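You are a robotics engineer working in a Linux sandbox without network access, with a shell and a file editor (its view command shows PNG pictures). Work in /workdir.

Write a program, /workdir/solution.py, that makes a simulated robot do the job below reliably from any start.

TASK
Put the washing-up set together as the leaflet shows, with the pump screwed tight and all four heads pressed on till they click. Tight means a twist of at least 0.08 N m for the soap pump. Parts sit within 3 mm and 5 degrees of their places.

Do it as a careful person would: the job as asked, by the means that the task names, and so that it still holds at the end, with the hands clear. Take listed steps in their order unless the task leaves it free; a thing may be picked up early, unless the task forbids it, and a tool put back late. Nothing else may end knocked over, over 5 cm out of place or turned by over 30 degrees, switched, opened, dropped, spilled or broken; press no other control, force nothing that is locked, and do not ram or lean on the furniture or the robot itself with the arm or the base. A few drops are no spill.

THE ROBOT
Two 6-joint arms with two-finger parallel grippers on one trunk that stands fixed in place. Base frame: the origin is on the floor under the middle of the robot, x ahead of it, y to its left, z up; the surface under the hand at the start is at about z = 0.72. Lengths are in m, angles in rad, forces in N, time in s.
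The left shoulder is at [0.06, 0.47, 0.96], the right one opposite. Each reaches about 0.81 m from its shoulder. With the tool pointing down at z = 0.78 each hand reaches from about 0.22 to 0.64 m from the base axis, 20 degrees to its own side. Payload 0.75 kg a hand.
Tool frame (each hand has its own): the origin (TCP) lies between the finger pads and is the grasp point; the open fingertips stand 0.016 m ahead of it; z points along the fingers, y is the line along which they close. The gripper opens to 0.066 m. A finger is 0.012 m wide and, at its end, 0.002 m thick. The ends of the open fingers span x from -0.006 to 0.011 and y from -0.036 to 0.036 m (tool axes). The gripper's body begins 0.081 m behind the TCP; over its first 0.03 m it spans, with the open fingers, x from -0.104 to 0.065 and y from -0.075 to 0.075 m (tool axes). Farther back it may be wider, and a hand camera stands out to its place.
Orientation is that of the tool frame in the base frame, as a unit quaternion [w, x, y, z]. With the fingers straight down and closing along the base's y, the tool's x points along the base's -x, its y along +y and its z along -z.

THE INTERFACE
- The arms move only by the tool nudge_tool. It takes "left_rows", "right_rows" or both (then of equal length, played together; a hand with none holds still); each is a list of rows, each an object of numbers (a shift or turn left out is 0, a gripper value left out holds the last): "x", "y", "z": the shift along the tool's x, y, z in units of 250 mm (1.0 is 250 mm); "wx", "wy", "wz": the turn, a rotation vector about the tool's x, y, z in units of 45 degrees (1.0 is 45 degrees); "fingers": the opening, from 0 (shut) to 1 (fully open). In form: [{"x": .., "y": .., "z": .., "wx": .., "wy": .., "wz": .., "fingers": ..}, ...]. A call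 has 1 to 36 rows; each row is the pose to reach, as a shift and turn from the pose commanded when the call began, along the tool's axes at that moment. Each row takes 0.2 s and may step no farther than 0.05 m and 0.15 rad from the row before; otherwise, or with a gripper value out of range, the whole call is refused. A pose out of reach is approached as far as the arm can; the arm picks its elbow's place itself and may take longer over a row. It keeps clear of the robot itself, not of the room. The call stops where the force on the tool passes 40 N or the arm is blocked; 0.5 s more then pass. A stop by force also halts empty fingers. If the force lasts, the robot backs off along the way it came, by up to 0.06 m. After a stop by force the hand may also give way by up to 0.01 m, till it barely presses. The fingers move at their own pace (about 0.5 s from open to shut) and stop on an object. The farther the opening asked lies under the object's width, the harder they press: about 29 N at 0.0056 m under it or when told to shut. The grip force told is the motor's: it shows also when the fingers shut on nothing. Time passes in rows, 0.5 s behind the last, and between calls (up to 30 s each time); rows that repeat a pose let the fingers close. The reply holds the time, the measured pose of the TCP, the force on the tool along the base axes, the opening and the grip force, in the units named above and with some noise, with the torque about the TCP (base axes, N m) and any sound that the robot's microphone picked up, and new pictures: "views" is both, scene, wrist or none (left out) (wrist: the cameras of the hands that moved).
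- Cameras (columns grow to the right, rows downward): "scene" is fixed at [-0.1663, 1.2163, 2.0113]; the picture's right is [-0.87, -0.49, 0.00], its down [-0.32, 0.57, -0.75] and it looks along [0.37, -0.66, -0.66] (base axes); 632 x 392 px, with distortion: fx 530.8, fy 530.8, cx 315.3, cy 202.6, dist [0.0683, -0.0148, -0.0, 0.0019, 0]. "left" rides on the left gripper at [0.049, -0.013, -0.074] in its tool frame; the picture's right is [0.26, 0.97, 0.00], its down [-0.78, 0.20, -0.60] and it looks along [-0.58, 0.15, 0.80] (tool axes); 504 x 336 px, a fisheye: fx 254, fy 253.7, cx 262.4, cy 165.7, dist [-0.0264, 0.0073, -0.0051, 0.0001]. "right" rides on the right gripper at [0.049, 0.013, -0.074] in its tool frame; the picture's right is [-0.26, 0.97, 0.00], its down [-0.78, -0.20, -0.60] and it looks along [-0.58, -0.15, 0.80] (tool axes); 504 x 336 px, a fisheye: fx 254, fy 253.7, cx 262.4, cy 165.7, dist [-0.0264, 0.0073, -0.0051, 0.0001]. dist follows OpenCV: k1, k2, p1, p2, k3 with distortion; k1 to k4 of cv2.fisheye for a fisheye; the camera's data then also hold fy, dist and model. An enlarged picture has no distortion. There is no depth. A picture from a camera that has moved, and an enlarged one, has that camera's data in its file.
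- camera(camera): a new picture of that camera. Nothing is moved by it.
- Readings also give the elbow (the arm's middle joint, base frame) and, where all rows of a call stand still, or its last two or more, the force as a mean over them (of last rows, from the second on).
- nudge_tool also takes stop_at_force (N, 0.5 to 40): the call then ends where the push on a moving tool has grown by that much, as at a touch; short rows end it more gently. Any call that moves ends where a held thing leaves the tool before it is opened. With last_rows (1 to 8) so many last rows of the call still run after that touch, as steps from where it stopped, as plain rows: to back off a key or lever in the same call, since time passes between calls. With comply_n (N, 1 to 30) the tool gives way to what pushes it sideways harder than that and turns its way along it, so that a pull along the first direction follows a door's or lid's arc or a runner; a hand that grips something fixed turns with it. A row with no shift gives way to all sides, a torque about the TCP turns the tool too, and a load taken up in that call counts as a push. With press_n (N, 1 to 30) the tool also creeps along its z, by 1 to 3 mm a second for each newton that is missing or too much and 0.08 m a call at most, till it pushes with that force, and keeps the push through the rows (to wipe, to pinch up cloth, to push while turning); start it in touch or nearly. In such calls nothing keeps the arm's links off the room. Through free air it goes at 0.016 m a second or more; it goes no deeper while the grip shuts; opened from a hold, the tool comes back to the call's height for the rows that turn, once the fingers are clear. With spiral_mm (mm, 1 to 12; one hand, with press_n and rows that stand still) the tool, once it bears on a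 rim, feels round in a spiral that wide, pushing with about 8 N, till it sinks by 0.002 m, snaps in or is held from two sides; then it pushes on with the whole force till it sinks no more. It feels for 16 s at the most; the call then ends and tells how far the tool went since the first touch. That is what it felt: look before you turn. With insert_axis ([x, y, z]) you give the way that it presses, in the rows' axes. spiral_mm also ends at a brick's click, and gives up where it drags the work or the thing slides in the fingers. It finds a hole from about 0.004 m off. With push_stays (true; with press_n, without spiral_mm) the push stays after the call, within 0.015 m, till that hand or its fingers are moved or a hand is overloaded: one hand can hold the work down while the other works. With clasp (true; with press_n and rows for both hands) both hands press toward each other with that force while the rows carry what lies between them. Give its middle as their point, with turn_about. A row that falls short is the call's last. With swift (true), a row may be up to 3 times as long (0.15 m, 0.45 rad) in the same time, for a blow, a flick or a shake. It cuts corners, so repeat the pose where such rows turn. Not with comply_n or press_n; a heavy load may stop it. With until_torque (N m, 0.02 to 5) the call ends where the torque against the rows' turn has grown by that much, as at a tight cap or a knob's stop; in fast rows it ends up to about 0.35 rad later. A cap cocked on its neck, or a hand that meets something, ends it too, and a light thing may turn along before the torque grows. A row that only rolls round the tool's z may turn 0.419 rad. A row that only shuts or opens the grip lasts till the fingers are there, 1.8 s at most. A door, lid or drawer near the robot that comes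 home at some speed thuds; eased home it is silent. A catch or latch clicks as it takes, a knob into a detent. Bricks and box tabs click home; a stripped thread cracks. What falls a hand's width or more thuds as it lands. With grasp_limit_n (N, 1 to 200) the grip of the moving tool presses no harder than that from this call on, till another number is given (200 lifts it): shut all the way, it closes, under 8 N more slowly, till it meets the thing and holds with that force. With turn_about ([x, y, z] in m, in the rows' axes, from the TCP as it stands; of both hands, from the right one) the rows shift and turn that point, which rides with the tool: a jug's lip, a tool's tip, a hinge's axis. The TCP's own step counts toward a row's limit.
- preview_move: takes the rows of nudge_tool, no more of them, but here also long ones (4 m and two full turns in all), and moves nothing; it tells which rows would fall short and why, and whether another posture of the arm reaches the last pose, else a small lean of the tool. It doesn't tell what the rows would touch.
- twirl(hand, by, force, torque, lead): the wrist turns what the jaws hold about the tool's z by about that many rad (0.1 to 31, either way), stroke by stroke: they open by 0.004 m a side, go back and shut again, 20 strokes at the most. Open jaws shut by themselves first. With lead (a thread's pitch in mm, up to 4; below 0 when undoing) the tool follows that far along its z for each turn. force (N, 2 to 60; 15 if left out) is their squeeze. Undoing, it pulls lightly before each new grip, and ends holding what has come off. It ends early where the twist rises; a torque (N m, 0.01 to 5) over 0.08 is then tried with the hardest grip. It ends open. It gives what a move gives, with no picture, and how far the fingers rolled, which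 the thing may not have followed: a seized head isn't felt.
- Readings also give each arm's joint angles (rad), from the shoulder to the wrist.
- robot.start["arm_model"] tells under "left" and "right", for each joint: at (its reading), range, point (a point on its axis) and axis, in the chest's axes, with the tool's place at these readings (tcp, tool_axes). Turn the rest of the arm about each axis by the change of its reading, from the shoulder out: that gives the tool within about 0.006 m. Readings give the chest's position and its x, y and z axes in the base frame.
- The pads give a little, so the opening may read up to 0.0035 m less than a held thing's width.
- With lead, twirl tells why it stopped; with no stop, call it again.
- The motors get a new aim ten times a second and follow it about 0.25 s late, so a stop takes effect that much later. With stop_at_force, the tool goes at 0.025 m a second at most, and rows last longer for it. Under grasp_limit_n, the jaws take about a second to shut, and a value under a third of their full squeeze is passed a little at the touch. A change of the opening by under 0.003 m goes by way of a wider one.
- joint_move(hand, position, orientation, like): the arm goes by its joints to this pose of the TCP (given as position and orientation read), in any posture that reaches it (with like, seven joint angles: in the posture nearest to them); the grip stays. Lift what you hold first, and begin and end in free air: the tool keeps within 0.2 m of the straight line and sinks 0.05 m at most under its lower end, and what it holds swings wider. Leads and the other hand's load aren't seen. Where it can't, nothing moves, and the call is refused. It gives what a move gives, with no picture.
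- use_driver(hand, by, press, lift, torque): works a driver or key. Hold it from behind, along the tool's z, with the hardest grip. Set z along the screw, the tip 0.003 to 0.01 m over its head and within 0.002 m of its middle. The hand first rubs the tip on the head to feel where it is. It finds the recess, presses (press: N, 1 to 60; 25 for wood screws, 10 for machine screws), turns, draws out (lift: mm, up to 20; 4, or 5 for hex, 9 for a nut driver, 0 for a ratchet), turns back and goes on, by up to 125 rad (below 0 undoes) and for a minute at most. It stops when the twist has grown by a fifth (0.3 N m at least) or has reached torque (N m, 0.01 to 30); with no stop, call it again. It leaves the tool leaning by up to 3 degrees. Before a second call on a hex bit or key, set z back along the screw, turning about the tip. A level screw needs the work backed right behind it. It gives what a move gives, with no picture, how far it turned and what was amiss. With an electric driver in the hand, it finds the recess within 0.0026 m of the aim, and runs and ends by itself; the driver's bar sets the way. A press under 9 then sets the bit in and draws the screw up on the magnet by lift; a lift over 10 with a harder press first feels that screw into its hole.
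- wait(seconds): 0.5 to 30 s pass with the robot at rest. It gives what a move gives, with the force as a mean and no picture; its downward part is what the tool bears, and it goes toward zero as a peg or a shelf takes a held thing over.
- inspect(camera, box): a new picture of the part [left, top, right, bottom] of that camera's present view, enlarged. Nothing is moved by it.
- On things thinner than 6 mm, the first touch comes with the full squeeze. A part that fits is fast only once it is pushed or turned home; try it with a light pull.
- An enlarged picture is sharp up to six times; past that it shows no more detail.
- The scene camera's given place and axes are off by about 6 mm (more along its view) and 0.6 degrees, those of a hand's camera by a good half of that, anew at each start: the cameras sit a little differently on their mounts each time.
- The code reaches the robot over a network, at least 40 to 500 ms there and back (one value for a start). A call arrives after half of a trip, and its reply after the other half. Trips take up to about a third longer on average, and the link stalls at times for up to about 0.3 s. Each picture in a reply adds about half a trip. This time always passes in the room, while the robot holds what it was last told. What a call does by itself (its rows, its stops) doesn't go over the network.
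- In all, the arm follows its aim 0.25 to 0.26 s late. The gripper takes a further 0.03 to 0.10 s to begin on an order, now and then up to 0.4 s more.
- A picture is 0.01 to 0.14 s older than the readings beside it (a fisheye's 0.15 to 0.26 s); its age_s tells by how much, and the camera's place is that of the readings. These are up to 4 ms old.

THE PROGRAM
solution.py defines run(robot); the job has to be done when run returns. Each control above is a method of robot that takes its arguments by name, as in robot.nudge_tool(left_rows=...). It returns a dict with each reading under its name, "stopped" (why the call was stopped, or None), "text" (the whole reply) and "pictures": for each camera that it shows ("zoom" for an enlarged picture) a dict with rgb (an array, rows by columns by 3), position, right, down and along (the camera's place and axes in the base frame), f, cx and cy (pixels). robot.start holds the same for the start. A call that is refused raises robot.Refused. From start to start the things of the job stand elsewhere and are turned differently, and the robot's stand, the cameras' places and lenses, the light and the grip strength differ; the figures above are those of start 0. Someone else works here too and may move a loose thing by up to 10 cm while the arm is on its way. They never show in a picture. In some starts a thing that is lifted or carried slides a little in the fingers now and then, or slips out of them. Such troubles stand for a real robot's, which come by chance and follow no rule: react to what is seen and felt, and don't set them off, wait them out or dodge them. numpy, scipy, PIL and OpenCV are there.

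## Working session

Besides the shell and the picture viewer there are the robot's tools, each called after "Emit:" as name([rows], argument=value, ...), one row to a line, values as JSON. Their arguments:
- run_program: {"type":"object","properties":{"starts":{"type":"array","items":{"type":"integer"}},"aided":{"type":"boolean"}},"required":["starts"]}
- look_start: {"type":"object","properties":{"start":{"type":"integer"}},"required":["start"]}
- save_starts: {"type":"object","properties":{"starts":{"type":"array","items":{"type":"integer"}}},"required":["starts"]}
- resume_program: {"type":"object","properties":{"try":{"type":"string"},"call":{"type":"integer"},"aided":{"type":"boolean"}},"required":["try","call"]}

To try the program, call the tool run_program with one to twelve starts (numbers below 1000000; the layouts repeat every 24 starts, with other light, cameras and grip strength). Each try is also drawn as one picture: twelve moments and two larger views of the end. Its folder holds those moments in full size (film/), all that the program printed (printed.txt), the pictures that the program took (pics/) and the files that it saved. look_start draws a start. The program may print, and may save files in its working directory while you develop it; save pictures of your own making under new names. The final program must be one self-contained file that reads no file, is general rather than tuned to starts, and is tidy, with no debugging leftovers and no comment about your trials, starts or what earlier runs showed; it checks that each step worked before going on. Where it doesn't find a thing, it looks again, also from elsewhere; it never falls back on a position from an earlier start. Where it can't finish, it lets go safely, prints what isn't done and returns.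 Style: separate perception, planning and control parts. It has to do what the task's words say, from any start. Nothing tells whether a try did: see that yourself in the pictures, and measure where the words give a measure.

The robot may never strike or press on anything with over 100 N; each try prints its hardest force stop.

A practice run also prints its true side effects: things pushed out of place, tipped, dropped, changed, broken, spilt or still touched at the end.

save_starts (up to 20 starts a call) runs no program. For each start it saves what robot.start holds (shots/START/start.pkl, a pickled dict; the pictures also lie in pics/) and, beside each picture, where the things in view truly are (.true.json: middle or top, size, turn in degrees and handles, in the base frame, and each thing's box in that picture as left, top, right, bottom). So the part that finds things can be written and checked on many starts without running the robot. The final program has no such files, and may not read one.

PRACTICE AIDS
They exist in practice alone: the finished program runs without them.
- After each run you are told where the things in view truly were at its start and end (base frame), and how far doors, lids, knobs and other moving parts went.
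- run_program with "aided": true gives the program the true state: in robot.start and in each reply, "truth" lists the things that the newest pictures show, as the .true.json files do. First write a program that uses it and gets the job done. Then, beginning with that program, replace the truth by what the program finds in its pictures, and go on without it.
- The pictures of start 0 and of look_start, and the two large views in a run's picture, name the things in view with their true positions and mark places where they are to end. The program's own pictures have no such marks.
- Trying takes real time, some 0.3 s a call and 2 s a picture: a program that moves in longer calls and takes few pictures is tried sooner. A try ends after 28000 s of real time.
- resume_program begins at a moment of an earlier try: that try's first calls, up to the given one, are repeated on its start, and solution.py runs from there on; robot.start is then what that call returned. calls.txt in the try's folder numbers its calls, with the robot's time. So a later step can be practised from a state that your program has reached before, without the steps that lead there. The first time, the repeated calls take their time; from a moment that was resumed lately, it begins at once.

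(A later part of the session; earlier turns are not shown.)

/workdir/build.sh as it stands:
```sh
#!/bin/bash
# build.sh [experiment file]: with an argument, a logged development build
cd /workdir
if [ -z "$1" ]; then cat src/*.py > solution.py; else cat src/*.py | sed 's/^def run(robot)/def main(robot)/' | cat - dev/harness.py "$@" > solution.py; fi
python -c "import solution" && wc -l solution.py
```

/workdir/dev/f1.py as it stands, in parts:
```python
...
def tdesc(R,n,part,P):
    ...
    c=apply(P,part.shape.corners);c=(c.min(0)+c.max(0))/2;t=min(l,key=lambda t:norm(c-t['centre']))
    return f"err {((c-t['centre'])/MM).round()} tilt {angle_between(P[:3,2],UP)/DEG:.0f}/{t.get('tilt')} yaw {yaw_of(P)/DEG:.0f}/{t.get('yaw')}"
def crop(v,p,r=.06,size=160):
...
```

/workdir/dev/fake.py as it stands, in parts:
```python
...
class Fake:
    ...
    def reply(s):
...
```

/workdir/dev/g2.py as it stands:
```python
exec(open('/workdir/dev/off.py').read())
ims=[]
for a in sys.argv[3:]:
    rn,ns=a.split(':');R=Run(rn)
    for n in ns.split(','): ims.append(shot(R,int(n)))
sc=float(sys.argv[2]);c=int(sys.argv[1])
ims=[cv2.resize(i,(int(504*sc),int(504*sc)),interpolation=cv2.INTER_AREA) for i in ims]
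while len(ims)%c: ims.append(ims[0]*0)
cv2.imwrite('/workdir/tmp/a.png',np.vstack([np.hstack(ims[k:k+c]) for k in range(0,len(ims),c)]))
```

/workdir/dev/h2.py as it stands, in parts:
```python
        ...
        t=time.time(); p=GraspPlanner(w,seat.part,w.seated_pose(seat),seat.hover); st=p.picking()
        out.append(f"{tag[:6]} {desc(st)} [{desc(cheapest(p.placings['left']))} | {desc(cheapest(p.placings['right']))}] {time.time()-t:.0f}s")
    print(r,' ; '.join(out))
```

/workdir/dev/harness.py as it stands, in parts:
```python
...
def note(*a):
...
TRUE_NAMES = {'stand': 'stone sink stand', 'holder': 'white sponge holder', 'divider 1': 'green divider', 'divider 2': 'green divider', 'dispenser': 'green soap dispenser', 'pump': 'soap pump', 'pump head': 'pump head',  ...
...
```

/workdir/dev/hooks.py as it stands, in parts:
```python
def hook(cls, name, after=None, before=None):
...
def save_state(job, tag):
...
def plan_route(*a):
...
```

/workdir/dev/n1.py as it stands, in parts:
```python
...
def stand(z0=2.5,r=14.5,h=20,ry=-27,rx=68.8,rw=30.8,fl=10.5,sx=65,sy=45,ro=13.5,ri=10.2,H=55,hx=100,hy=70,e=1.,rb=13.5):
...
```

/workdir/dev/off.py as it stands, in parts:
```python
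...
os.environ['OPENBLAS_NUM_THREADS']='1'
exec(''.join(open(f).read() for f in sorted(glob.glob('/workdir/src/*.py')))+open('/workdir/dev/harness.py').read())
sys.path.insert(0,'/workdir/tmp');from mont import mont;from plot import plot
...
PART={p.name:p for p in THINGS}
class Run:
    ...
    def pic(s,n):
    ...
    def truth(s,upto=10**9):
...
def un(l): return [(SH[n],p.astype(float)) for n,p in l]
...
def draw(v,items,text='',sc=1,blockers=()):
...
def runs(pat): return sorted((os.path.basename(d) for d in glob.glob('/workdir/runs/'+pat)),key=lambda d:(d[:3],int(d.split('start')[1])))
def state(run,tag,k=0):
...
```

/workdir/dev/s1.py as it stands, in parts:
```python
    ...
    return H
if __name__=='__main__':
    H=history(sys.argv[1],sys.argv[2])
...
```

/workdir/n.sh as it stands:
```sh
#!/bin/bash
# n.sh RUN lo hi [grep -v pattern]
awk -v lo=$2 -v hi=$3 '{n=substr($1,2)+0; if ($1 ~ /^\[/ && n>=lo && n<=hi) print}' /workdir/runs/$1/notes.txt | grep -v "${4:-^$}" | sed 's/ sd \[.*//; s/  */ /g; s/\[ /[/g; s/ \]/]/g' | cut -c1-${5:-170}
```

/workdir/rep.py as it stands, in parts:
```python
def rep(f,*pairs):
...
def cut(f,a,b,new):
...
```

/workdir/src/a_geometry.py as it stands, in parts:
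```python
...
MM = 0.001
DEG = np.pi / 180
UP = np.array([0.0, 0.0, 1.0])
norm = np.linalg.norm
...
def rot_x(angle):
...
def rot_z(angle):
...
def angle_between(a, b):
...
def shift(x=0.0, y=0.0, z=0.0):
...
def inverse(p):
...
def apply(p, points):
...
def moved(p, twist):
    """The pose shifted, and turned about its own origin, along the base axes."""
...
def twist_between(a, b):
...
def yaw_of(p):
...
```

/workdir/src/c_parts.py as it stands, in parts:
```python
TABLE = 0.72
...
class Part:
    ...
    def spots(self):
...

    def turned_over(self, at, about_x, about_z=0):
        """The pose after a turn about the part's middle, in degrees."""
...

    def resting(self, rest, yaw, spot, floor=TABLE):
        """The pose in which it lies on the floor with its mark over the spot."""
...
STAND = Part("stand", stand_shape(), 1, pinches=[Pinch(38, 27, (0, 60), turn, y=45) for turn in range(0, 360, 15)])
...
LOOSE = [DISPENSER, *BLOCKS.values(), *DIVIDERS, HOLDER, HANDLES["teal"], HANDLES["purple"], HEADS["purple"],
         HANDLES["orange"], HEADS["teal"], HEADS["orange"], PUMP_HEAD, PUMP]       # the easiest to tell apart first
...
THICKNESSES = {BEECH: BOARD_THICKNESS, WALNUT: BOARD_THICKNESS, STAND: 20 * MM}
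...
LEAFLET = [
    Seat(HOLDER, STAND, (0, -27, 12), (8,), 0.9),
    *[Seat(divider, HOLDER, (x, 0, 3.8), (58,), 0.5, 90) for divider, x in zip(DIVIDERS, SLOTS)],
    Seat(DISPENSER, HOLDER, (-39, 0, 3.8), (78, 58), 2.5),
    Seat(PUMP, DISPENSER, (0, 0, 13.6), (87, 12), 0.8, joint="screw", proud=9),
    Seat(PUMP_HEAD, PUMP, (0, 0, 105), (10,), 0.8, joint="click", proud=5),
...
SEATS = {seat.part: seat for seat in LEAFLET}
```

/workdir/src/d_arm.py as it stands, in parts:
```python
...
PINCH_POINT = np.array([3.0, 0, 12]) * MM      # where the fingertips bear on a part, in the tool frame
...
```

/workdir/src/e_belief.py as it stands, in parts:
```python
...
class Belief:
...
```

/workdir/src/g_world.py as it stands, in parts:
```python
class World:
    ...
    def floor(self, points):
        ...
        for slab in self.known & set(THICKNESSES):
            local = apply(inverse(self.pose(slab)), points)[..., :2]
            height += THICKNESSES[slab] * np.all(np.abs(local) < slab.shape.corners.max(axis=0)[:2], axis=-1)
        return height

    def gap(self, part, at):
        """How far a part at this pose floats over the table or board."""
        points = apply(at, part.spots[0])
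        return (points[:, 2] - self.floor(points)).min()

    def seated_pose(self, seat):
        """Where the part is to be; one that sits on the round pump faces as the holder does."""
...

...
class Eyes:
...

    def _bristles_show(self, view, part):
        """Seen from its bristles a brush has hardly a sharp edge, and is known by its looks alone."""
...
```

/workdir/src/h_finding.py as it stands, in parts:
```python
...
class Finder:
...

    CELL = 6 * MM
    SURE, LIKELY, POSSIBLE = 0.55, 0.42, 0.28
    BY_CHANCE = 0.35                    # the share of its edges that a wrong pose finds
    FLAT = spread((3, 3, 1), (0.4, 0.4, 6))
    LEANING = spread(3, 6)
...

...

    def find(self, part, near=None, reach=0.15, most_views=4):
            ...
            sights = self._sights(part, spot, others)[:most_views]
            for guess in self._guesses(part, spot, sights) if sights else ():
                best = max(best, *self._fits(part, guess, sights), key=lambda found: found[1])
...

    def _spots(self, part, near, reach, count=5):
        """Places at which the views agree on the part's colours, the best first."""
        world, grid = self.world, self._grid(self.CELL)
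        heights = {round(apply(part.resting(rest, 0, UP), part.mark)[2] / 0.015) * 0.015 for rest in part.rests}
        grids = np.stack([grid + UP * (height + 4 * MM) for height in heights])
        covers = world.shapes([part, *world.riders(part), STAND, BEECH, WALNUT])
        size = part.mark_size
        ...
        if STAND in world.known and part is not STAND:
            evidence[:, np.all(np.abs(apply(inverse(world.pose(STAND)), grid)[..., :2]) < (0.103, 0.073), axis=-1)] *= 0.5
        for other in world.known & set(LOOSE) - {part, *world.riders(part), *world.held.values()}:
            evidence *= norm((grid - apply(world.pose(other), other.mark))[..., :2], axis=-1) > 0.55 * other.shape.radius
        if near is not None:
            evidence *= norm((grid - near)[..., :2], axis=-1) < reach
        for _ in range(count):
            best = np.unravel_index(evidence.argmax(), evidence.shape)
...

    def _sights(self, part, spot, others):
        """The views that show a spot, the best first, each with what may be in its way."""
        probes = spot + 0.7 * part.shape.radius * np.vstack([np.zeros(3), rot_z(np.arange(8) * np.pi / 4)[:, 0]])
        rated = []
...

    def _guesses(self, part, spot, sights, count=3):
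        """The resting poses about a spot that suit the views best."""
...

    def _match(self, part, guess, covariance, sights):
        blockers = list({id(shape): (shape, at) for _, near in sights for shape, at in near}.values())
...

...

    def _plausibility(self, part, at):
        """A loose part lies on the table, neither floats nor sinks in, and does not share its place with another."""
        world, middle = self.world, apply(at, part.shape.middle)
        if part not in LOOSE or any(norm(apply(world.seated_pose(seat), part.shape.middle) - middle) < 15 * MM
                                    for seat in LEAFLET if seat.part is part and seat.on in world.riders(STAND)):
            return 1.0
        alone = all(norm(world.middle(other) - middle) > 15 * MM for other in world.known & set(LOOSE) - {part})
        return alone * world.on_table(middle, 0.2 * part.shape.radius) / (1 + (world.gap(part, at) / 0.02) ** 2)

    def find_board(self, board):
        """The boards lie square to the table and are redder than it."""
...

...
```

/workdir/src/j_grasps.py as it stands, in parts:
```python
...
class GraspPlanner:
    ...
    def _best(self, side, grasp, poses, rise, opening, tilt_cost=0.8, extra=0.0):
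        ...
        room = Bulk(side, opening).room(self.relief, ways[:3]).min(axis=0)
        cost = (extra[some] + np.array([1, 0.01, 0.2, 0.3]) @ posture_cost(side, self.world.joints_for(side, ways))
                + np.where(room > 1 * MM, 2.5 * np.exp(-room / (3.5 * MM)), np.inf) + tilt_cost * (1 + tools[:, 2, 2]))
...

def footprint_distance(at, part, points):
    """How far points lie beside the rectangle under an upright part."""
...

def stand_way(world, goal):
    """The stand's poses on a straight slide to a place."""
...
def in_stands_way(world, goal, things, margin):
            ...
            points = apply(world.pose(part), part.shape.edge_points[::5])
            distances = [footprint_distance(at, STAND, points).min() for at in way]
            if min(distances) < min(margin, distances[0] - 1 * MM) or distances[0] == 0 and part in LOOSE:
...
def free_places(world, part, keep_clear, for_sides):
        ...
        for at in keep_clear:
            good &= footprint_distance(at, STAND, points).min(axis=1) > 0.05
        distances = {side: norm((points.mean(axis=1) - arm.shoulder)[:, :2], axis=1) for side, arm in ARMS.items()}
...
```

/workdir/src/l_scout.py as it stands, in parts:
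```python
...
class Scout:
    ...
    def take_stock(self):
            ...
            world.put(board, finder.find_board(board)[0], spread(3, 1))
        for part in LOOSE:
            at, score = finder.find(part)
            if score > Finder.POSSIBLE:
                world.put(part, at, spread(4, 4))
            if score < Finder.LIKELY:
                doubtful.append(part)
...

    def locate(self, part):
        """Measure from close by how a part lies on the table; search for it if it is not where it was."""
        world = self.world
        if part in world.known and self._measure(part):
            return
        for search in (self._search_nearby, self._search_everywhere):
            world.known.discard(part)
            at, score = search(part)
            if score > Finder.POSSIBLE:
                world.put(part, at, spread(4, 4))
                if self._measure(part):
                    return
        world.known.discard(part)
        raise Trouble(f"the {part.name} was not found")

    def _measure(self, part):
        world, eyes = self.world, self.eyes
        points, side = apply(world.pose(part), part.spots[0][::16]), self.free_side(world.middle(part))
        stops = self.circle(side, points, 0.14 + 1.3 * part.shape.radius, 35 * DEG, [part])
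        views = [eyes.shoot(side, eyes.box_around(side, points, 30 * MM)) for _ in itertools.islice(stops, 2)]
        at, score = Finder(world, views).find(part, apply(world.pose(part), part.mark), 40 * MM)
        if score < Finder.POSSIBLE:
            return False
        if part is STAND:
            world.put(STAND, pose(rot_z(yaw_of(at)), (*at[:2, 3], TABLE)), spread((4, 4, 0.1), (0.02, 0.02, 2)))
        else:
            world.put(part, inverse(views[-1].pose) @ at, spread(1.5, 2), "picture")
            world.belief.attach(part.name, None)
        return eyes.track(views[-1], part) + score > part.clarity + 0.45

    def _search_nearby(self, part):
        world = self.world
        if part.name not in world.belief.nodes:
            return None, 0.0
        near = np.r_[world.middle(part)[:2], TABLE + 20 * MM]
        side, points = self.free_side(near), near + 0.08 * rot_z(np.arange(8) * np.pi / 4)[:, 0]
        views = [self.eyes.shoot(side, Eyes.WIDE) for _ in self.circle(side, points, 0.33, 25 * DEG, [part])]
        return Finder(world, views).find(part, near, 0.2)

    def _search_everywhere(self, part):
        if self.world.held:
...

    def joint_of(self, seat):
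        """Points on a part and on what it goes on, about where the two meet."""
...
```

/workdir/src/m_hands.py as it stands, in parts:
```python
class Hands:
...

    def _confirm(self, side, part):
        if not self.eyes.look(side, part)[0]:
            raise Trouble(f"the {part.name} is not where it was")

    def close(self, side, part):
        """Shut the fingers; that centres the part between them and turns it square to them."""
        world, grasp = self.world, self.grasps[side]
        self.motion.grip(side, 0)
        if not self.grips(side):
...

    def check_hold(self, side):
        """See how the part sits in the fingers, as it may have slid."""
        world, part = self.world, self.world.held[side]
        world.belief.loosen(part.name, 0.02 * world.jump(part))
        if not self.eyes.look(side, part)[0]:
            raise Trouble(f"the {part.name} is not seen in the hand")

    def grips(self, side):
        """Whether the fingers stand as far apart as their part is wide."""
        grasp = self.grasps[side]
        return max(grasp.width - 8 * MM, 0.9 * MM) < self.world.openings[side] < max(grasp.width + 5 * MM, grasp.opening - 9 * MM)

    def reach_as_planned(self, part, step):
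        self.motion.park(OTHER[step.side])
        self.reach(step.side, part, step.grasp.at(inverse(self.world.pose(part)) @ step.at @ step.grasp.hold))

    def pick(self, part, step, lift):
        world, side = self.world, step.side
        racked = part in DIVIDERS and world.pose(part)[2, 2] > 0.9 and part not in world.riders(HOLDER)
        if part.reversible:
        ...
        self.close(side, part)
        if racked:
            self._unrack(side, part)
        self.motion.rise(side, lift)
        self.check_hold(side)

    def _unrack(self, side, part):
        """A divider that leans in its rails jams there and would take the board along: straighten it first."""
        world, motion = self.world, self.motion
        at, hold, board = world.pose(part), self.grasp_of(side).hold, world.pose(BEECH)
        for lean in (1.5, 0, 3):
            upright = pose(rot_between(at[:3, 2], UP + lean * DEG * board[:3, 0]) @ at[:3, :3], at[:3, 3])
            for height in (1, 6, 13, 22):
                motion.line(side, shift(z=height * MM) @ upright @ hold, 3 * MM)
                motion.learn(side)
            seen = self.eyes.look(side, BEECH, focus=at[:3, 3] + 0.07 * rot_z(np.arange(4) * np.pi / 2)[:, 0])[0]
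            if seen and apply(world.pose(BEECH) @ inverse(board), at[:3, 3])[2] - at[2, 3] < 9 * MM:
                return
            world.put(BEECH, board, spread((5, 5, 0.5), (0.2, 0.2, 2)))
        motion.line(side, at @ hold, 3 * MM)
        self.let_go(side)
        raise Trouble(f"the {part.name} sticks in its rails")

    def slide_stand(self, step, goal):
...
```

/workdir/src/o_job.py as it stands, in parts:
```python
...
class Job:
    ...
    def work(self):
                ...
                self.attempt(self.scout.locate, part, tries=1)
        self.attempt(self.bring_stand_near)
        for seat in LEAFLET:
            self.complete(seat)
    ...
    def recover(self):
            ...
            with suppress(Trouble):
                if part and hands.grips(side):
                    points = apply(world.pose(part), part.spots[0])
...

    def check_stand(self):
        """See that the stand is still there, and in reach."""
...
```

```bash
cd /workdir && grep -n "TROUBLE" runs/035_start38/notes.txt | cut -c1-80; n=$(grep "TROUBLE" runs/035_start38/notes.txt | head -1 | sed 's/^\[\([0-9]*\).*/\1/'); ./n.sh 035_start38 $((n-28)) $((n+50)) "view\|line\|lower" 120 | head -60
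```

```text
838:[760] TROUBLE the pink block is not seen in the hand
885:[801] TROUBLE the pink block is not seen in the hand
[733] see l pink block q 0.9 sur 3.11 d [-0.04 -1.18 1.1 -0.25 0.5 -0.23]
[734] see l pink block q 0.91 sur 0.12 d [-0.07 0.07 0.16 0.01 0.02 -0.03]
[736] see l pink block q 0.93 sur 0.16 d [-0.07 0.05 0.05 -0. 0.06 -0.02]
[738] see r holder q 0.81 sur 0.6 d [0.12 0.16 -0.2 -0.56 0.08 0.32]
[738] see r pink block q 0.97 sur 0.93 d [0.18 -0.33 0.52 0.05 -0.01 -0.33]
[740] see r holder q 0.86 sur 1.83 d [-0.13 -0.2 -0.68 -0.07 -0.12 -0.01]
[740] see r pink block q 0.94 sur 1.04 d [-0.31 -0.29 0.27 -0.08 -0.05 0.07]
[760] see l pink block q 0.0 sur 0.0 d [0. 0. -0. 0. -0. -0.]
[760] TROUBLE the pink block is not seen in the hand
[770] FIND stand 2 0.48 [337 -9 719] tilt 0 yaw -7 true-err [-1. 0. 0.] tilt 0 yaw -7.0
[770] see r stand q 0.8 sur 0.02 d [-0.4 0.24 0.03 0. 0. 0.06]
[771] see l pink block q 0.94 sur 0.28 d [0.08 -0.07 -0.2 -0.03 0.07 0.11]
[774] see l pink block q 0.93 sur 0.23 d [0.11 0.15 -0.15 0.09 -0.05 0.04]
[776] see r holder q 0.8 sur 6.32 d [2.47 0.42 0.19 -0.38 -0.23 -0.24]
[776] see r pink block q 0.97 sur 2.7 d [1.54 0.4 0.85 0.34 -0.33 -0.26]
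[778] see r holder q 0.86 sur 11.22 d [-0.85 -1.01 -0.94 0.26 0.06 0.1]
[778] see r pink block q 0.93 sur 3.24 d [-0.58 -0.27 0.52 -0.13 -0.05 0.18]
[801] see l pink block q 0.05 sur 0.02 d [0.05 0.03 -0. 0.01 -0.01 -0.01]
[801] TROUBLE the pink block is not seen in the hand
```

```bash
cd /workdir && ./n.sh 035_start38 700 870 "view\|line\|see" 110 | head -50; python dev/g2.py 3 0.7 035_start38:736,760,801
```

```text
[700] grip left 0.0 -> 28.0 24.6
[704] ROUTE left 39 1.18
[710] lower to 5.0 h 5.67 lat [-0.08 0.99 0.]
[714] CAUGHT to -40.0 h -0.32 lat [-0.19 0.66 0.]
[715] grip left 37.0 -> 37.1 0.2
[720] FIND pink block 2 0.51 [346 150 720] tilt 0 yaw -60 true-err [-2. 2. 1.] tilt 0 yaw 120.0
[720] PLAN pink block exact 1.3 l p[0 0 72] a10 t10
[723] lower to 26.6 h 25.99 lat [1.96 -1.44 0.4]
[728] lower to 0.0 h 0.36 lat [0. 0.13 -0.02]
[730] grip left 0.0 -> 45.1 24.9
[741] lower to 93.0 h 93.66 lat [-0.69 -1.3 0.]
[745] lower to 84.0 h 84.3 lat [0.33 -1.16 0.]
[746] lower to 83.0 h 83.45 lat [-0.54 0.05 0.]
[751] lower to 74.0 h 74.35 lat [0.15 0.8 -0.]
[752] lower to 63.0 h 62.97 lat [0.76 0.26 -0.]
[755] lower to 54.0 h 52.98 lat [0.68 -0.47 -0.]
[759] lower to 8.0 h 7.11 lat [-0.54 0.54 -0.]
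[770] FIND stand 2 0.48 [337 -9 719] tilt 0 yaw -7 true-err [-1. 0. 0.] tilt 0 yaw -7.0
[780] lower to 93.0 h 92.46 lat [1.19 -0.14 0.]
[783] lower to 84.0 h 84.81 lat [0.13 0.56 -0.]
[785] lower to 83.0 h 83.91 lat [0.23 0.53 -0.]
[788] lower to 74.0 h 74.3 lat [-0.09 0.2 -0.]
[791] lower to 63.0 h 60.89 lat [-1.7 -0.3 -0.]
[796] lower to 54.0 h 53.35 lat [0.62 -0.32 0.]
[800] lower to 8.0 h 5.3 lat [1.42 -2.37 0.01]
[811] FIND stand 2 0.5 [337 -9 719] tilt 0 yaw -7 true-err [-1. 0. 0.] tilt 0 yaw -7.0
[820] lower to 93.0 h 91.14 lat [-1.37 -3.87 0.01]
[827] lower to 84.0 h 83.37 lat [1.89 -0.75 -0.]
[827] lower to 83.0 h 83.37 lat [1.84 -0.7 -0.]
[834] lower to 74.0 h 70.36 lat [0.57 -0.55 0.]
[836] lower to 63.0 h 63.22 lat [0.03 0.65 -0.]
[841] lower to 54.0 h 49.78 lat [1.77 -0.19 -0.]
[845] lower to 8.0 h 7.72 lat [0.42 -0.14 -0.]
[848] lower to 4.0 h 3.62 lat [1.1 -0.12 -0.]
[854] grip left 54.0 -> 53.9 0.1
[857] FITTED pink block [0.4 0.1 -0.] [0.1 0. -0.]
[862] CHECK dispenser 2 [0.6 0.1 0.5] [-0.2 0.3 -0.1]
[866] CHECK blue block 2 [0.2 -0.6 0.3] [-0.1 0.1 -0.7]
[870] CHECK pink block 2 [-0.4 0.3 0.1] [0. 0. -0.3]
[870] STATE teal handle cpu 141 real 1349
```

View /workdir/tmp/a.png

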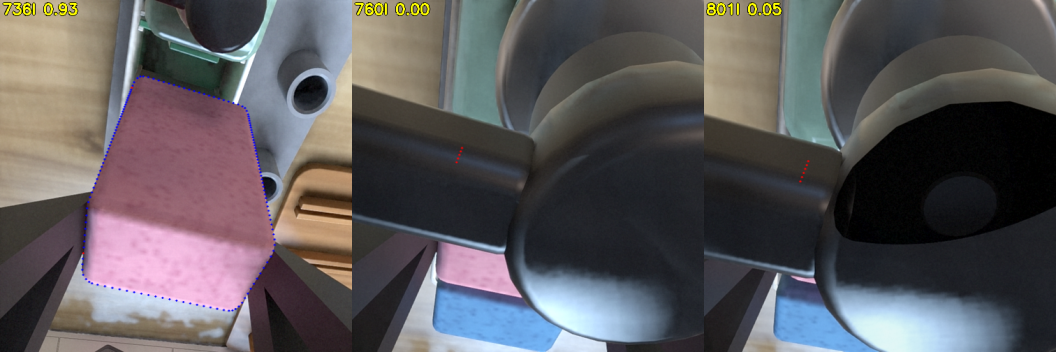

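```bash
cd /workdir && python - <<'E'
from rep import *
rep('h','''        heights = {round(apply(part.resting(rest, 0, UP), part.mark)[2] / 0.015) * 0.015 for rest in part.rests}
        grids = np.stack([grid + UP * (height + 4 * MM) for height in heights])
''','''        grids = np.stack([grid + UP * height for height in self._heights(part)])
''','''    def _sights(self, part''','''    def _heights(self, part):
        return {round(apply(part.resting(rest, 0, UP), part.mark)[2] / 0.015) * 0.015 + 4 * MM for rest in part.rests}

    def _sights(self, part''')
cut('h','    def _guesses(','    def _match(','''    def _guesses(self, part, spot, sights):
        """The poses about a spot that suit the views best."""
        step, rated, chosen = 1.2 * MM + 0.035 * part.shape.radius, [], []
        twists = self._shifts(int(max(5, 1.4 * part.mark_size / step))) * step
        for at, rarity in self._attitudes(part, spot, int(np.clip(np.ceil(part.shape.radius * 5 / step), 24, 36))):
            score = 0.6 * colour_agreement(sights, part.shape, at, twists[:, :3])
            for view, blockers in sights:
                outline = Outline(view, part.shape, at, blockers, 150)
                if len(outline.index) > 5:
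                    width = min((3, 6, 12), key=lambda w: abs(np.log(w / (step * outline.scale))))
                    score += outline.score(twists, width, 50) / len(sights)
            rated.append((score.max() - rarity, moved(at, twists[score.argmax()])))
        rated.sort(key=lambda item: -item[0])
        for score, at in rated[:100]:
            if score > 0.8 * rated[0][0] and all(norm(twist_between(at, other)[3:]) > 25 * DEG for other in chosen):
                chosen.append(at)
        return [self._bedded(part, at, spot, sights) for at in chosen[:self.GUESSES]]

    def _shifts(self, span):
        return np.mgrid[-span:span + 1, -span:span + 1].reshape(2, -1).T @ np.eye(2, 6)

    def _attitudes(self, part, spot, turns):
        """The poses that the part can have at a spot, each with how rare it is."""
        for rank, rest in enumerate(part.rests):
            fold = part.fold if rest[0] in (0, 180) else 1
            for yaw in np.linspace(0, 2 * np.pi / max(fold, 1), turns // fold if fold else 1, endpoint=False):
                yield part.resting(rest, yaw, spot, self._floor(part, spot)), 0.02 * rank

    def _bedded(self, part, at, spot, sights):
        return shift(z=self._floor(part, apply(at, part.mark)) - self._floor(part, spot)) @ at

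    def _floor(self, part, spot):
        return self.world.floor(spot) if part in LOOSE else TABLE

''')
rep('h','for guess in self._guesses(part, spot, sights) if sights else ():','for guess in self._guesses(part, spot, sights[:3]) if sights else ():',
'''    CELL = 6 * MM
''','''    CELL = 6 * MM
    SPOTS, GUESSES = 5, 3               # how many places are tried, and how many poses at each
    ON_STAND = 0.5                      # how much a place over the stand counts
''','def _spots(self, part, near, reach, count=5):','def _spots(self, part, near, reach):','for _ in range(count):','for _ in range(self.SPOTS):',
'''            evidence[:, np.all(np.abs(apply(inverse(world.pose(STAND)), grid)[..., :2]) < (0.103, 0.073), axis=-1)] *= 0.5
''','''            evidence[:, STAND.distance_beside(world.pose(STAND), grid) < 3 * MM] *= self.ON_STAND
''','''        for other in world.known & set(LOOSE) - {part, *world.riders(part), *world.held.values()}:
            evidence *= norm((grid - apply(world.pose(other), other.mark))[..., :2], axis=-1) > 0.55 * other.shape.radius
''','''        for other in world.known & set(LOOSE) - {part, *world.riders(part), *world.held.values()}:
            evidence *= norm((grids - apply(world.pose(other), other.mark)) * self.APART, axis=-1) > 0.55 * other.shape.radius
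''','''    SURE, LIKELY''','''    APART = (1, 1, 0)                   # the axes along which it keeps away from other parts
    SURE, LIKELY''')
cut('h','    def _plausibility(','    def find_board','''    def _plausibility(self, part, at):
        """A loose part rests on the table or on other things, and does not share its place with one."""
        world, middle = self.world, apply(at, part.shape.middle)
        if part not in LOOSE or SEATS[part].on in world.riders(STAND) and norm(
                apply(world.seated_pose(SEATS[part]), part.shape.middle) - middle) < 15 * MM:
            return 1.0
        alone = all(norm(world.middle(other) - middle) > 15 * MM for other in world.known & set(LOOSE) - {part})
        return alone * world.on_table(apply(at, part.mark), -5 * MM) / (1 + (world.gap(part, at) / 0.02) ** 2)

''')
s=open('src/h_finding.py').read()+'''

class TumbleFinder(Finder):
    """Searches for a part that has fallen, and may have come to rest on other things in any attitude."""

    SPOTS, GUESSES = 2, 10
    ON_STAND = 1.0
    APART = (1, 1, 1)

    def _heights(self, part):
        return TABLE + np.arange(15, 140, 12) * MM

    def _shifts(self, span):
        return np.random.default_rng(0).normal(0, 0.4 * span, (400, 3)) @ np.eye(3, 6)

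    def _attitudes(self, part, spot, turns):
        for tilt in np.arange(10, 100 if part.reversible or part.look_alikes else 180, 20) * DEG:
            for yaw in np.linspace(0, 2 * np.pi, int(18 * np.sin(tilt)) + 1, endpoint=False):
                for spin in np.arange(0, 360 / (part.fold or 18), 22.5) * DEG:
                    yield pose(rot_z(yaw) @ rot_x(tilt) @ rot_z(spin), spot) @ shift(*-part.mark), 0.0

    def _bedded(self, part, at, spot, sights):
        return self._match(part, at, 3 * self.LEANING, sights).pose
'''
open('src/h_finding.py','w').write(s)
rep('c','''    def turned_over(self''','''    def distance_beside(self, at, points):
        """How far points lie beside the rectangle under the upright part."""
        beyond = np.abs(apply(inverse(at), points)[..., :2]) - self.shape.corners.max(axis=0)[:2]
        return norm(np.maximum(beyond, 0), axis=-1)

    def turned_over(self''')
cut('j','def footprint_distance(','def stand_way','')
rep('j','footprint_distance(at, STAND, points).min() for','STAND.distance_beside(at, points).min() for','footprint_distance(at, STAND, points).min(axis=1)','STAND.distance_beside(at, points).min(axis=1)')
rep('g','''            local = apply(inverse(self.pose(slab)), points)[..., :2]
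            height += THICKNESSES[slab] * np.all(np.abs(local) < slab.shape.corners.max(axis=0)[:2], axis=-1)
''','''            height += THICKNESSES[slab] * (slab.distance_beside(self.pose(slab), points) == 0)
''','''        """How far a part at this pose floats over the table or board."""
        points = apply(at, part.spots[0])
        return (points[:, 2] - self.floor(points)).min()
''','''        """How far a part at this pose floats over the table, a board or what stands on the stand."""
        points = apply(at, part.spots[0])
        gap = (points[:, 2] - self.floor(points)).min()
        if gap > 8 * MM:
            props = [apply(self.pose(prop), prop.spots[0]) for prop in {STAND, *self.riders(STAND)} - {part}]
            gap = min(gap, 6 * MM + cKDTree(np.vstack(props)).query(points, distance_upper_bound=gap)[0].min())
        return gap
''')
E
grep -n "'find'" dev/*.py | cut -c1-60; cat > dev/h8.py <<'E'
# replay FIND entries: RUN n [tumble]
import sys; sys.path.insert(0,'/workdir/dev')
from off import *
def world_at(R,e):
    w=World(R.calls[0][2])
    for name,P in e[5]:
        if name in PART: w.put(PART[name],P.astype(float),spread(1,1))
    for seat in LEAFLET:
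        if seat.part in w.known and seat.on in w.known and w.misfit(seat)[0]<10*MM: w.belief.attach(seat.part.name,seat.on.name)
    return w
def terr(R,n,part,P):
    if P is None: return ''
    l=R.truth(n)[TRUE_NAMES[part.name]]; c=apply(P,part.shape.middle); t=min(l,key=lambda t:norm(c-t['centre']))
    return f"err {((c-t['centre'])/MM).round()} tilt {angle_between(P[:3,2],UP)/DEG:.0f}/{t.get('tilt')}"
if __name__=='__main__':
  R=Run(sys.argv[1]); ims=[]
  for n in map(int,sys.argv[2].split(',')):
    e=[e for e in R.L if e[0]=='find' and e[1]==n][-1]; part=PART[e[2]]; w=world_at(R,e); w.known.discard(part)
    views=[View(R.pic(k),P,un(h)) for k,P,h in e[4]]
    for F in (Finder,TumbleFinder):
        t=time.time(); at,sc=F(w,views).find(part); print(n,part.name,len(views),F.__name__,round(sc,2),terr(R,n,part,at),f'{time.time()-t:.0f}s')
    if at is not None: ims+=[draw(v,[(part.shape,at)],str(n),0.7,b) for v,b in Finder(w,views)._sights(part,apply(at,part.mark),w.shapes())[:3]]
  cv2.imwrite('/workdir/tmp/a.png',np.vstack([np.hstack((ims[i:i+3]+[ims[0]*0]*2)[:3]) for i in range(0,len(ims),3)]))
E
python dev/h8.py 035_start24 319,362; python dev/h8.py 035_start28 368,402
```

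```text
dev/f1.py:2:def finds(R): return [e for e in R.L if e[0]=='f
dev/hooks.py:20:hook(Finder, 'find', lambda s, r, part, *a, 
319 pump 4 Finder 0.62 err [ 5. -2. -0.] tilt 90/90 1s
319 pump 4 TumbleFinder 0.61 err [ 5. -2. -0.] tilt 90/90 2s
362 pump 2 Finder 0.49 err [ 7. -3.  1.] tilt 90/90 2s
362 pump 2 TumbleFinder 0.48 err [ 7. -3.  1.] tilt 90/90 2s
368 dispenser 4 Finder 0.28 err [ -1. 447. -67.] tilt 90/155 3s
368 dispenser 4 TumbleFinder 0.58 err [3. 1. 1.] tilt 155/155 5s
402 dispenser 22 Finder 0.22 err [-11.   6. -44.] tilt 90/155 4s
402 dispenser 22 TumbleFinder 0.31 err [ -3.   3. -16.] tilt 155/155 11s
```

```bash
cd /workdir && python - <<'E'
from rep import *
cut('l','    def locate(self','    def joint_of','''    def locate(self, part):
        """Measure from close by how a part lies; search for it if it is not where it was."""
        world = self.world
        last = world.pose(part) if part.name in world.belief.nodes else None
        if part in world.known and self._measure(part, [Finder]):
            return
        finders = [Finder, TumbleFinder] if part in LOOSE else [Finder]
        for near in [None] if last is None else [apply(last, part.mark), None]:
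            world.known.discard(part)
            at, score = self._find(part, finders, self._views_about(part, near), near, 0.2)
            if score > Finder.POSSIBLE:
                world.put(part, at, spread(4, 4))
                if self._measure(part, finders):
                    return
        if last is not None:
            world.put(part, last, spread(4, 4))
        world.known.discard(part)
        raise Trouble(f"the {part.name} was not found")

    def _find(self, part, finders, views, near, reach):
        best = None, 0.0
        for finder in finders:
            if best[1] < Finder.LIKELY:
                best = max(best, finder(self.world, views).find(part, near, reach), key=lambda found: found[1])
        return best

    def _measure(self, part, finders):
        world, eyes = self.world, self.eyes
        points, side = apply(world.pose(part), part.spots[0][::16]), self.free_side(world.middle(part))
        stops = self.circle(side, points, 0.14 + 1.3 * part.shape.radius, 35 * DEG, [part])
        views = [eyes.shoot(side, eyes.box_around(side, points, 30 * MM)) for _ in itertools.islice(stops, 2)]
        at, score = self._find(part, finders, views, apply(world.pose(part), part.mark), 40 * MM)
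        if score < Finder.POSSIBLE:
            return False
        if part is STAND:
            world.put(STAND, pose(rot_z(yaw_of(at)), (*at[:2, 3], TABLE)), spread((4, 4, 0.1), (0.02, 0.02, 2)))
        else:
            world.put(part, inverse(views[-1].pose) @ at, spread(1.5, 2), "picture")
            world.belief.attach(part.name, None)
        return eyes.track(views[-1], part) + score > part.clarity + 0.45

    def _views_about(self, part, near):
        """Wide views of the surroundings of a place, or of the whole table if there is none."""
        if near is not None:
            side, points = self.free_side(near), circle_about((*near[:2], TABLE + 20 * MM), 0.08)
            return [self.eyes.shoot(side, Eyes.WIDE) for _ in self.circle(side, points, 0.33, 25 * DEG, [part])]
        if self.world.held:
            return []
        self.motion.park(*ARMS)
        return self.survey()

''')
rep('h','''    def _bedded(self, part, at, spot, sights):
        return self._match(part, at, 3 * self.LEANING, sights).pose
''','''    def _bedded(self, part, at, spot, sights):
        return self._match(part, at, 3 * self.LEANING, sights).pose

    def _plausibility(self, part, at):
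        return 0.85 * super()._plausibility(part, at)
''')
rep('g','''    def _bristles_show(''','''    def is_hidden(self, side, part):
        """Whether other things stand between a hand's camera and the part at its fingertips."""
        world = self.world
        points = apply(world.pose(part), part.spots[0][::4])
        nearest = points[np.argsort(norm(points - apply(world.tool(side), PINCH_POINT), axis=1))[:len(points) // 4]]
        return in_sight(world.belief.pose(ARMS[side].camera)[:3, 3], nearest, world.shapes([part])).mean() < 0.35

    def _bristles_show(''','''    def seated_pose(self''','''    def is_perched(self, part):
        """Whether a round part lies so near a board's edge that a jolt would send it rolling."""
        at = self.pose(part)
        return (not part.fold and abs(at[2, 2]) < 0.7 and apply(at, part.telling_points)[:, 2].min() > TABLE + 3 * MM
                and np.ptp(self.floor(circle_about(apply(at, part.mark), 20 * MM))) > 0)

    def seated_pose(self''')
cut('m','    def _confirm(','    def close(','''    def _confirm(self, side, part):
        if not self._as_expected(side, part):
            raise Trouble(f"the {part.name} is not where it was")

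    def _as_expected(self, side, part):
        return self.eyes.is_hidden(side, part) or self.eyes.look(side, part)[0]

''')
cut('m','    def check_hold(','    def reach_as_planned','''    def check_hold(self, side):
        """See how the part sits in the fingers, as it may have slid."""
        world, part = self.world, self.world.held[side]
        world.belief.loosen(part.name, 0.02 * world.jump(part))
        if not self._as_expected(side, part):
            raise Trouble(f"the {part.name} is not seen in the hand")
        if not self.grips(side):
            self.grasps[side] = replace(self.grasps[side], firm=False)
            raise Trouble(f"the fingers have slid off their place on the {part.name}")

    def is_empty(self, side):
        return not 0.9 * MM < self.world.openings[side] or self.motion.reply[f"{side}_grasp_force"] < 3

    def grips(self, side):
        """Whether the fingers stand as far apart as their part is wide."""
        grasp, opening = self.grasps[side], self.world.openings[side]
        return not self.is_empty(side) and grasp.width - 8 * MM < opening < max(grasp.width + 5 * MM, grasp.opening - 9 * MM)

''')
cut('m','''        if racked:
            self._unrack''','    def _unrack','''        if racked:
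            self._unrack(side, part)
            self.motion.rise(side, lift)
        elif lift:
            self._lift(side, part, lift)
        self.check_hold(side)

    def _lift(self, side, part, height):
        """A part that slides as it is lifted would be lost on the way, and is put back."""
        world, motion = self.world, self.motion
        at, hold = world.pose(part), self.grasp_of(side).hold
        motion.rise(side, height)
        seen = self._as_expected(side, part)
        if seen and self.grips(side) and norm(apply(self.grasp_of(side).hold - hold, PINCH_POINT)) < 6 * MM:
            return
        if not self.is_empty(side):
            way_back = apply(at, part.shape.middle) - world.middle(part)
            motion.advance(Track(side, shift(*way_back) @ world.tool(side), UP, PINCH_POINT), -10 * MM, 4 * MM)
        self.let_go(side)
        raise Trouble(f"the {part.name} slid in the fingers")

''')
rep('m','focus=at[:3, 3] + 0.07 * rot_z(np.arange(4) * np.pi / 2)[:, 0])[0]','focus=circle_about(at[:3, 3], 0.07))[0]')
rep('h','''probes = spot + 0.7 * part.shape.radius * np.vstack([np.zeros(3), rot_z(np.arange(8) * np.pi / 4)[:, 0]])''','''probes = np.vstack([spot, circle_about(spot, 0.7 * part.shape.radius)])''')
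rep('o','if part and hands.grips(side):','if part and not hands.is_empty(side):',
'''        self.attempt(self.bring_stand_near)
''','''        for part in LOOSE:
            with suppress(Trouble):
                self.attempt(self.secure, part, tries=2)
        self.attempt(self.bring_stand_near)
''','''    def check_stand(self):''','''    def secure(self, part):
        """Put a part that might roll off the table in a safe place."""
        world = self.world
        if part in world.known and (world.holder_of(part) or world.is_perched(part)):
            self.clear_away(part, stand_way(world, plan_stand(world)))

    def check_stand(self):''')
rep('j','''        cost = (extra[some] + np.array''','''        blind = self.relief.room(spread_points(tools, np.linspace(ARMS[side].mount[:3, 3], PINCH_POINT, 8)[:5])).min(axis=1) < 3 * MM
        cost = (extra[some] + 0.6 * blind + np.array''')
E
sed -n 60,130p src/a_geometry.py
```

```text
def rot_z(angle):
    return axis_rot(2, angle)


def rot_between(a, b):
    """The least rotation that takes direction a to direction b."""
    a, b = unit(a), unit(b)
    axis = np.cross(a, b)
    if norm(axis) < 1e-9:
        axis = np.cross(a, np.eye(3)[np.argmin(np.abs(a))])
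    return rot(unit(axis) * angle_between(a, b))


def angle_between(a, b):
    return np.arccos(np.clip(np.sum(unit(a) * unit(b), axis=-1), -1, 1))


def wrap(angle, period=2 * np.pi):
    return (angle + period / 2) % period - period / 2


def pose(rotation=np.eye(3), place=(0, 0, 0)):
    rotation, place = np.asarray(rotation, float), np.asarray(place, float)
    matrix = np.zeros(np.broadcast_shapes(rotation.shape[:-2], place.shape[:-1]) + (4, 4))
    matrix[..., :3, :3], matrix[..., :3, 3], matrix[..., 3, 3] = rotation, place, 1
    return matrix


def shift(x=0.0, y=0.0, z=0.0):
    return pose(place=(x, y, z))


def inverse(p):
    back = np.swapaxes(p[..., :3, :3], -1, -2)
    return pose(back, -(back @ p[..., :3, 3:])[..., 0])


def apply(p, points):
    return np.asarray(points) @ p[:3, :3].T + p[:3, 3]


def moved(p, twist):
    """The pose shifted, and turned about its own origin, along the base axes."""
    return pose(rot(twist[3:]) @ p[:3, :3], p[:3, 3] + twist[:3])


def twist_between(a, b):
    return np.r_[b[:3, 3] - a[:3, 3], rot_vector(b[:3, :3] @ a[:3, :3].T)]


def yaw_of(p):
    return np.arctan2(p[1, 0], p[0, 0])


def skew(v):
    return np.array([[0, -v[2], v[1]], [v[2], 0, -v[0]], [-v[1], v[0], 0]])


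def carry_twist(origin, to):
    """Matrix that restates a twist about one point as a twist about another."""
    matrix = np.eye(6)
    matrix[:3, 3:] = -skew(np.asarray(to) - origin)
    return matrix
```

```bash
cd /workdir && python - <<'E'
from rep import *
rep('a','''def skew(v):''','''def circle_about(centre, radius):
    """Eight points on a level circle."""
    return centre + radius * rot_z(np.arange(8) * np.pi / 4)[:, 0]


def skew(v):''')
rep('m','replace(self.grasps[side], firm=False)','replace(self.grasps[side], width=world.openings[side], firm=False)')
E
cat > dev/x9.py <<'E'
# stress test: injected drops; a failed seat is skipped
hook(Job, 'finish', before=lambda s: save_state(s, 'end'))
STRESS = dict(rng=None, done=set(), lifted=set())
def rng():
    if STRESS['rng'] is None: STRESS['rng'] = np.random.default_rng(int(abs(sum(REC.start['left_wrist_force']) * 1e4 + REC.start['left_position'][0] * 1e6)))
    return STRESS['rng']
_travel = Motion.travel
def travel(self, goals, opening=None):
    side = next(iter(goals)); part = self.world.held.get(side)
    if part and part not in STRESS['done']:
        STRESS['done'].add(part)
        if rng().random() < P_DROP:
            path = plan_route(self.world, Relief(self.world), side, goals[side], True)
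            if path is not None:
                k = max(2, int(len(path) * rng().random())); self.play({side: list(path[:k])})
                note('INJECT drop', part.name, k, len(path), (self.world.middle(part) / MM).round())
                self.grip(side, self.world.openings[side] + 12 * MM); self.grip(side, 0)
                note('INJECT fell', [(t['centre'], t.get('tilt')) for t in REC.truth.get(TRUE_NAMES[part.name], [])])
                raise Trouble('injected drop')
    return _travel(self, goals, opening)
Motion.travel = travel
_lift = Hands._lift
def lift(self, side, part, height):
    if part not in STRESS['lifted']:
        STRESS['lifted'].add(part)
        if rng().random() < P_BACK:
            note('INJECT put back', part.name); self._as_expected = lambda *a: False
            try: return _lift(self, side, part, height)
            finally: del self._as_expected
    return _lift(self, side, part, height)
Hands._lift = lift
_complete = Job.complete
def complete(self, seat):
    if seat.on is not STAND and not self.world.in_seat(SEATS[seat.on]): return note('SKIPPED', seat.part.name)
    try: _complete(self, seat)
    except Trouble as t:
        note('FAILED', seat.part.name, t); _print('FAILED', seat.part.name, t)
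        for part in list(self.world.held.values()):
            with suppress(Trouble): self.attempt(self.clear_away, part, [self.world.pose(STAND)], tries=1)
Job.complete = complete
_inspect = Job.inspect
Job.inspect = lambda s, seat, limit: _inspect(s, seat, limit) if s.world.in_seat(seat) else None
_print = print
def print(*a):
    if not str(a[0]).startswith(('Trouble', 'Not done')): _print(*a)
P_DROP, P_BACK = 0.3, 0.15
E
export LAY=4; ./build.sh dev/hooks.py dev/fakex.py dev/x9.py && python dev/fake.py $LAY 2>&1 | tail -12 | cut -c1-200; ./build.sh dev/hooks.py dev/x9.py; python - <<'E'
import sys; sys.path.insert(0,'/workdir/dev')
from off import *
for r in runs('03[345]*'):
    w=state(r,'stand'); p=[q.name for q in LOOSE if q in w.known and w.is_perched(q)]
    if p: print(r,p)
E
```

```text
3086 solution.py
Giving up: the fingers did not get hold of the pink block.
calls 411 real 98 in calls 0 cpu 119 MB 214
3073 solution.py
034_start41 ['pump']
035_start24 ['pump']
```

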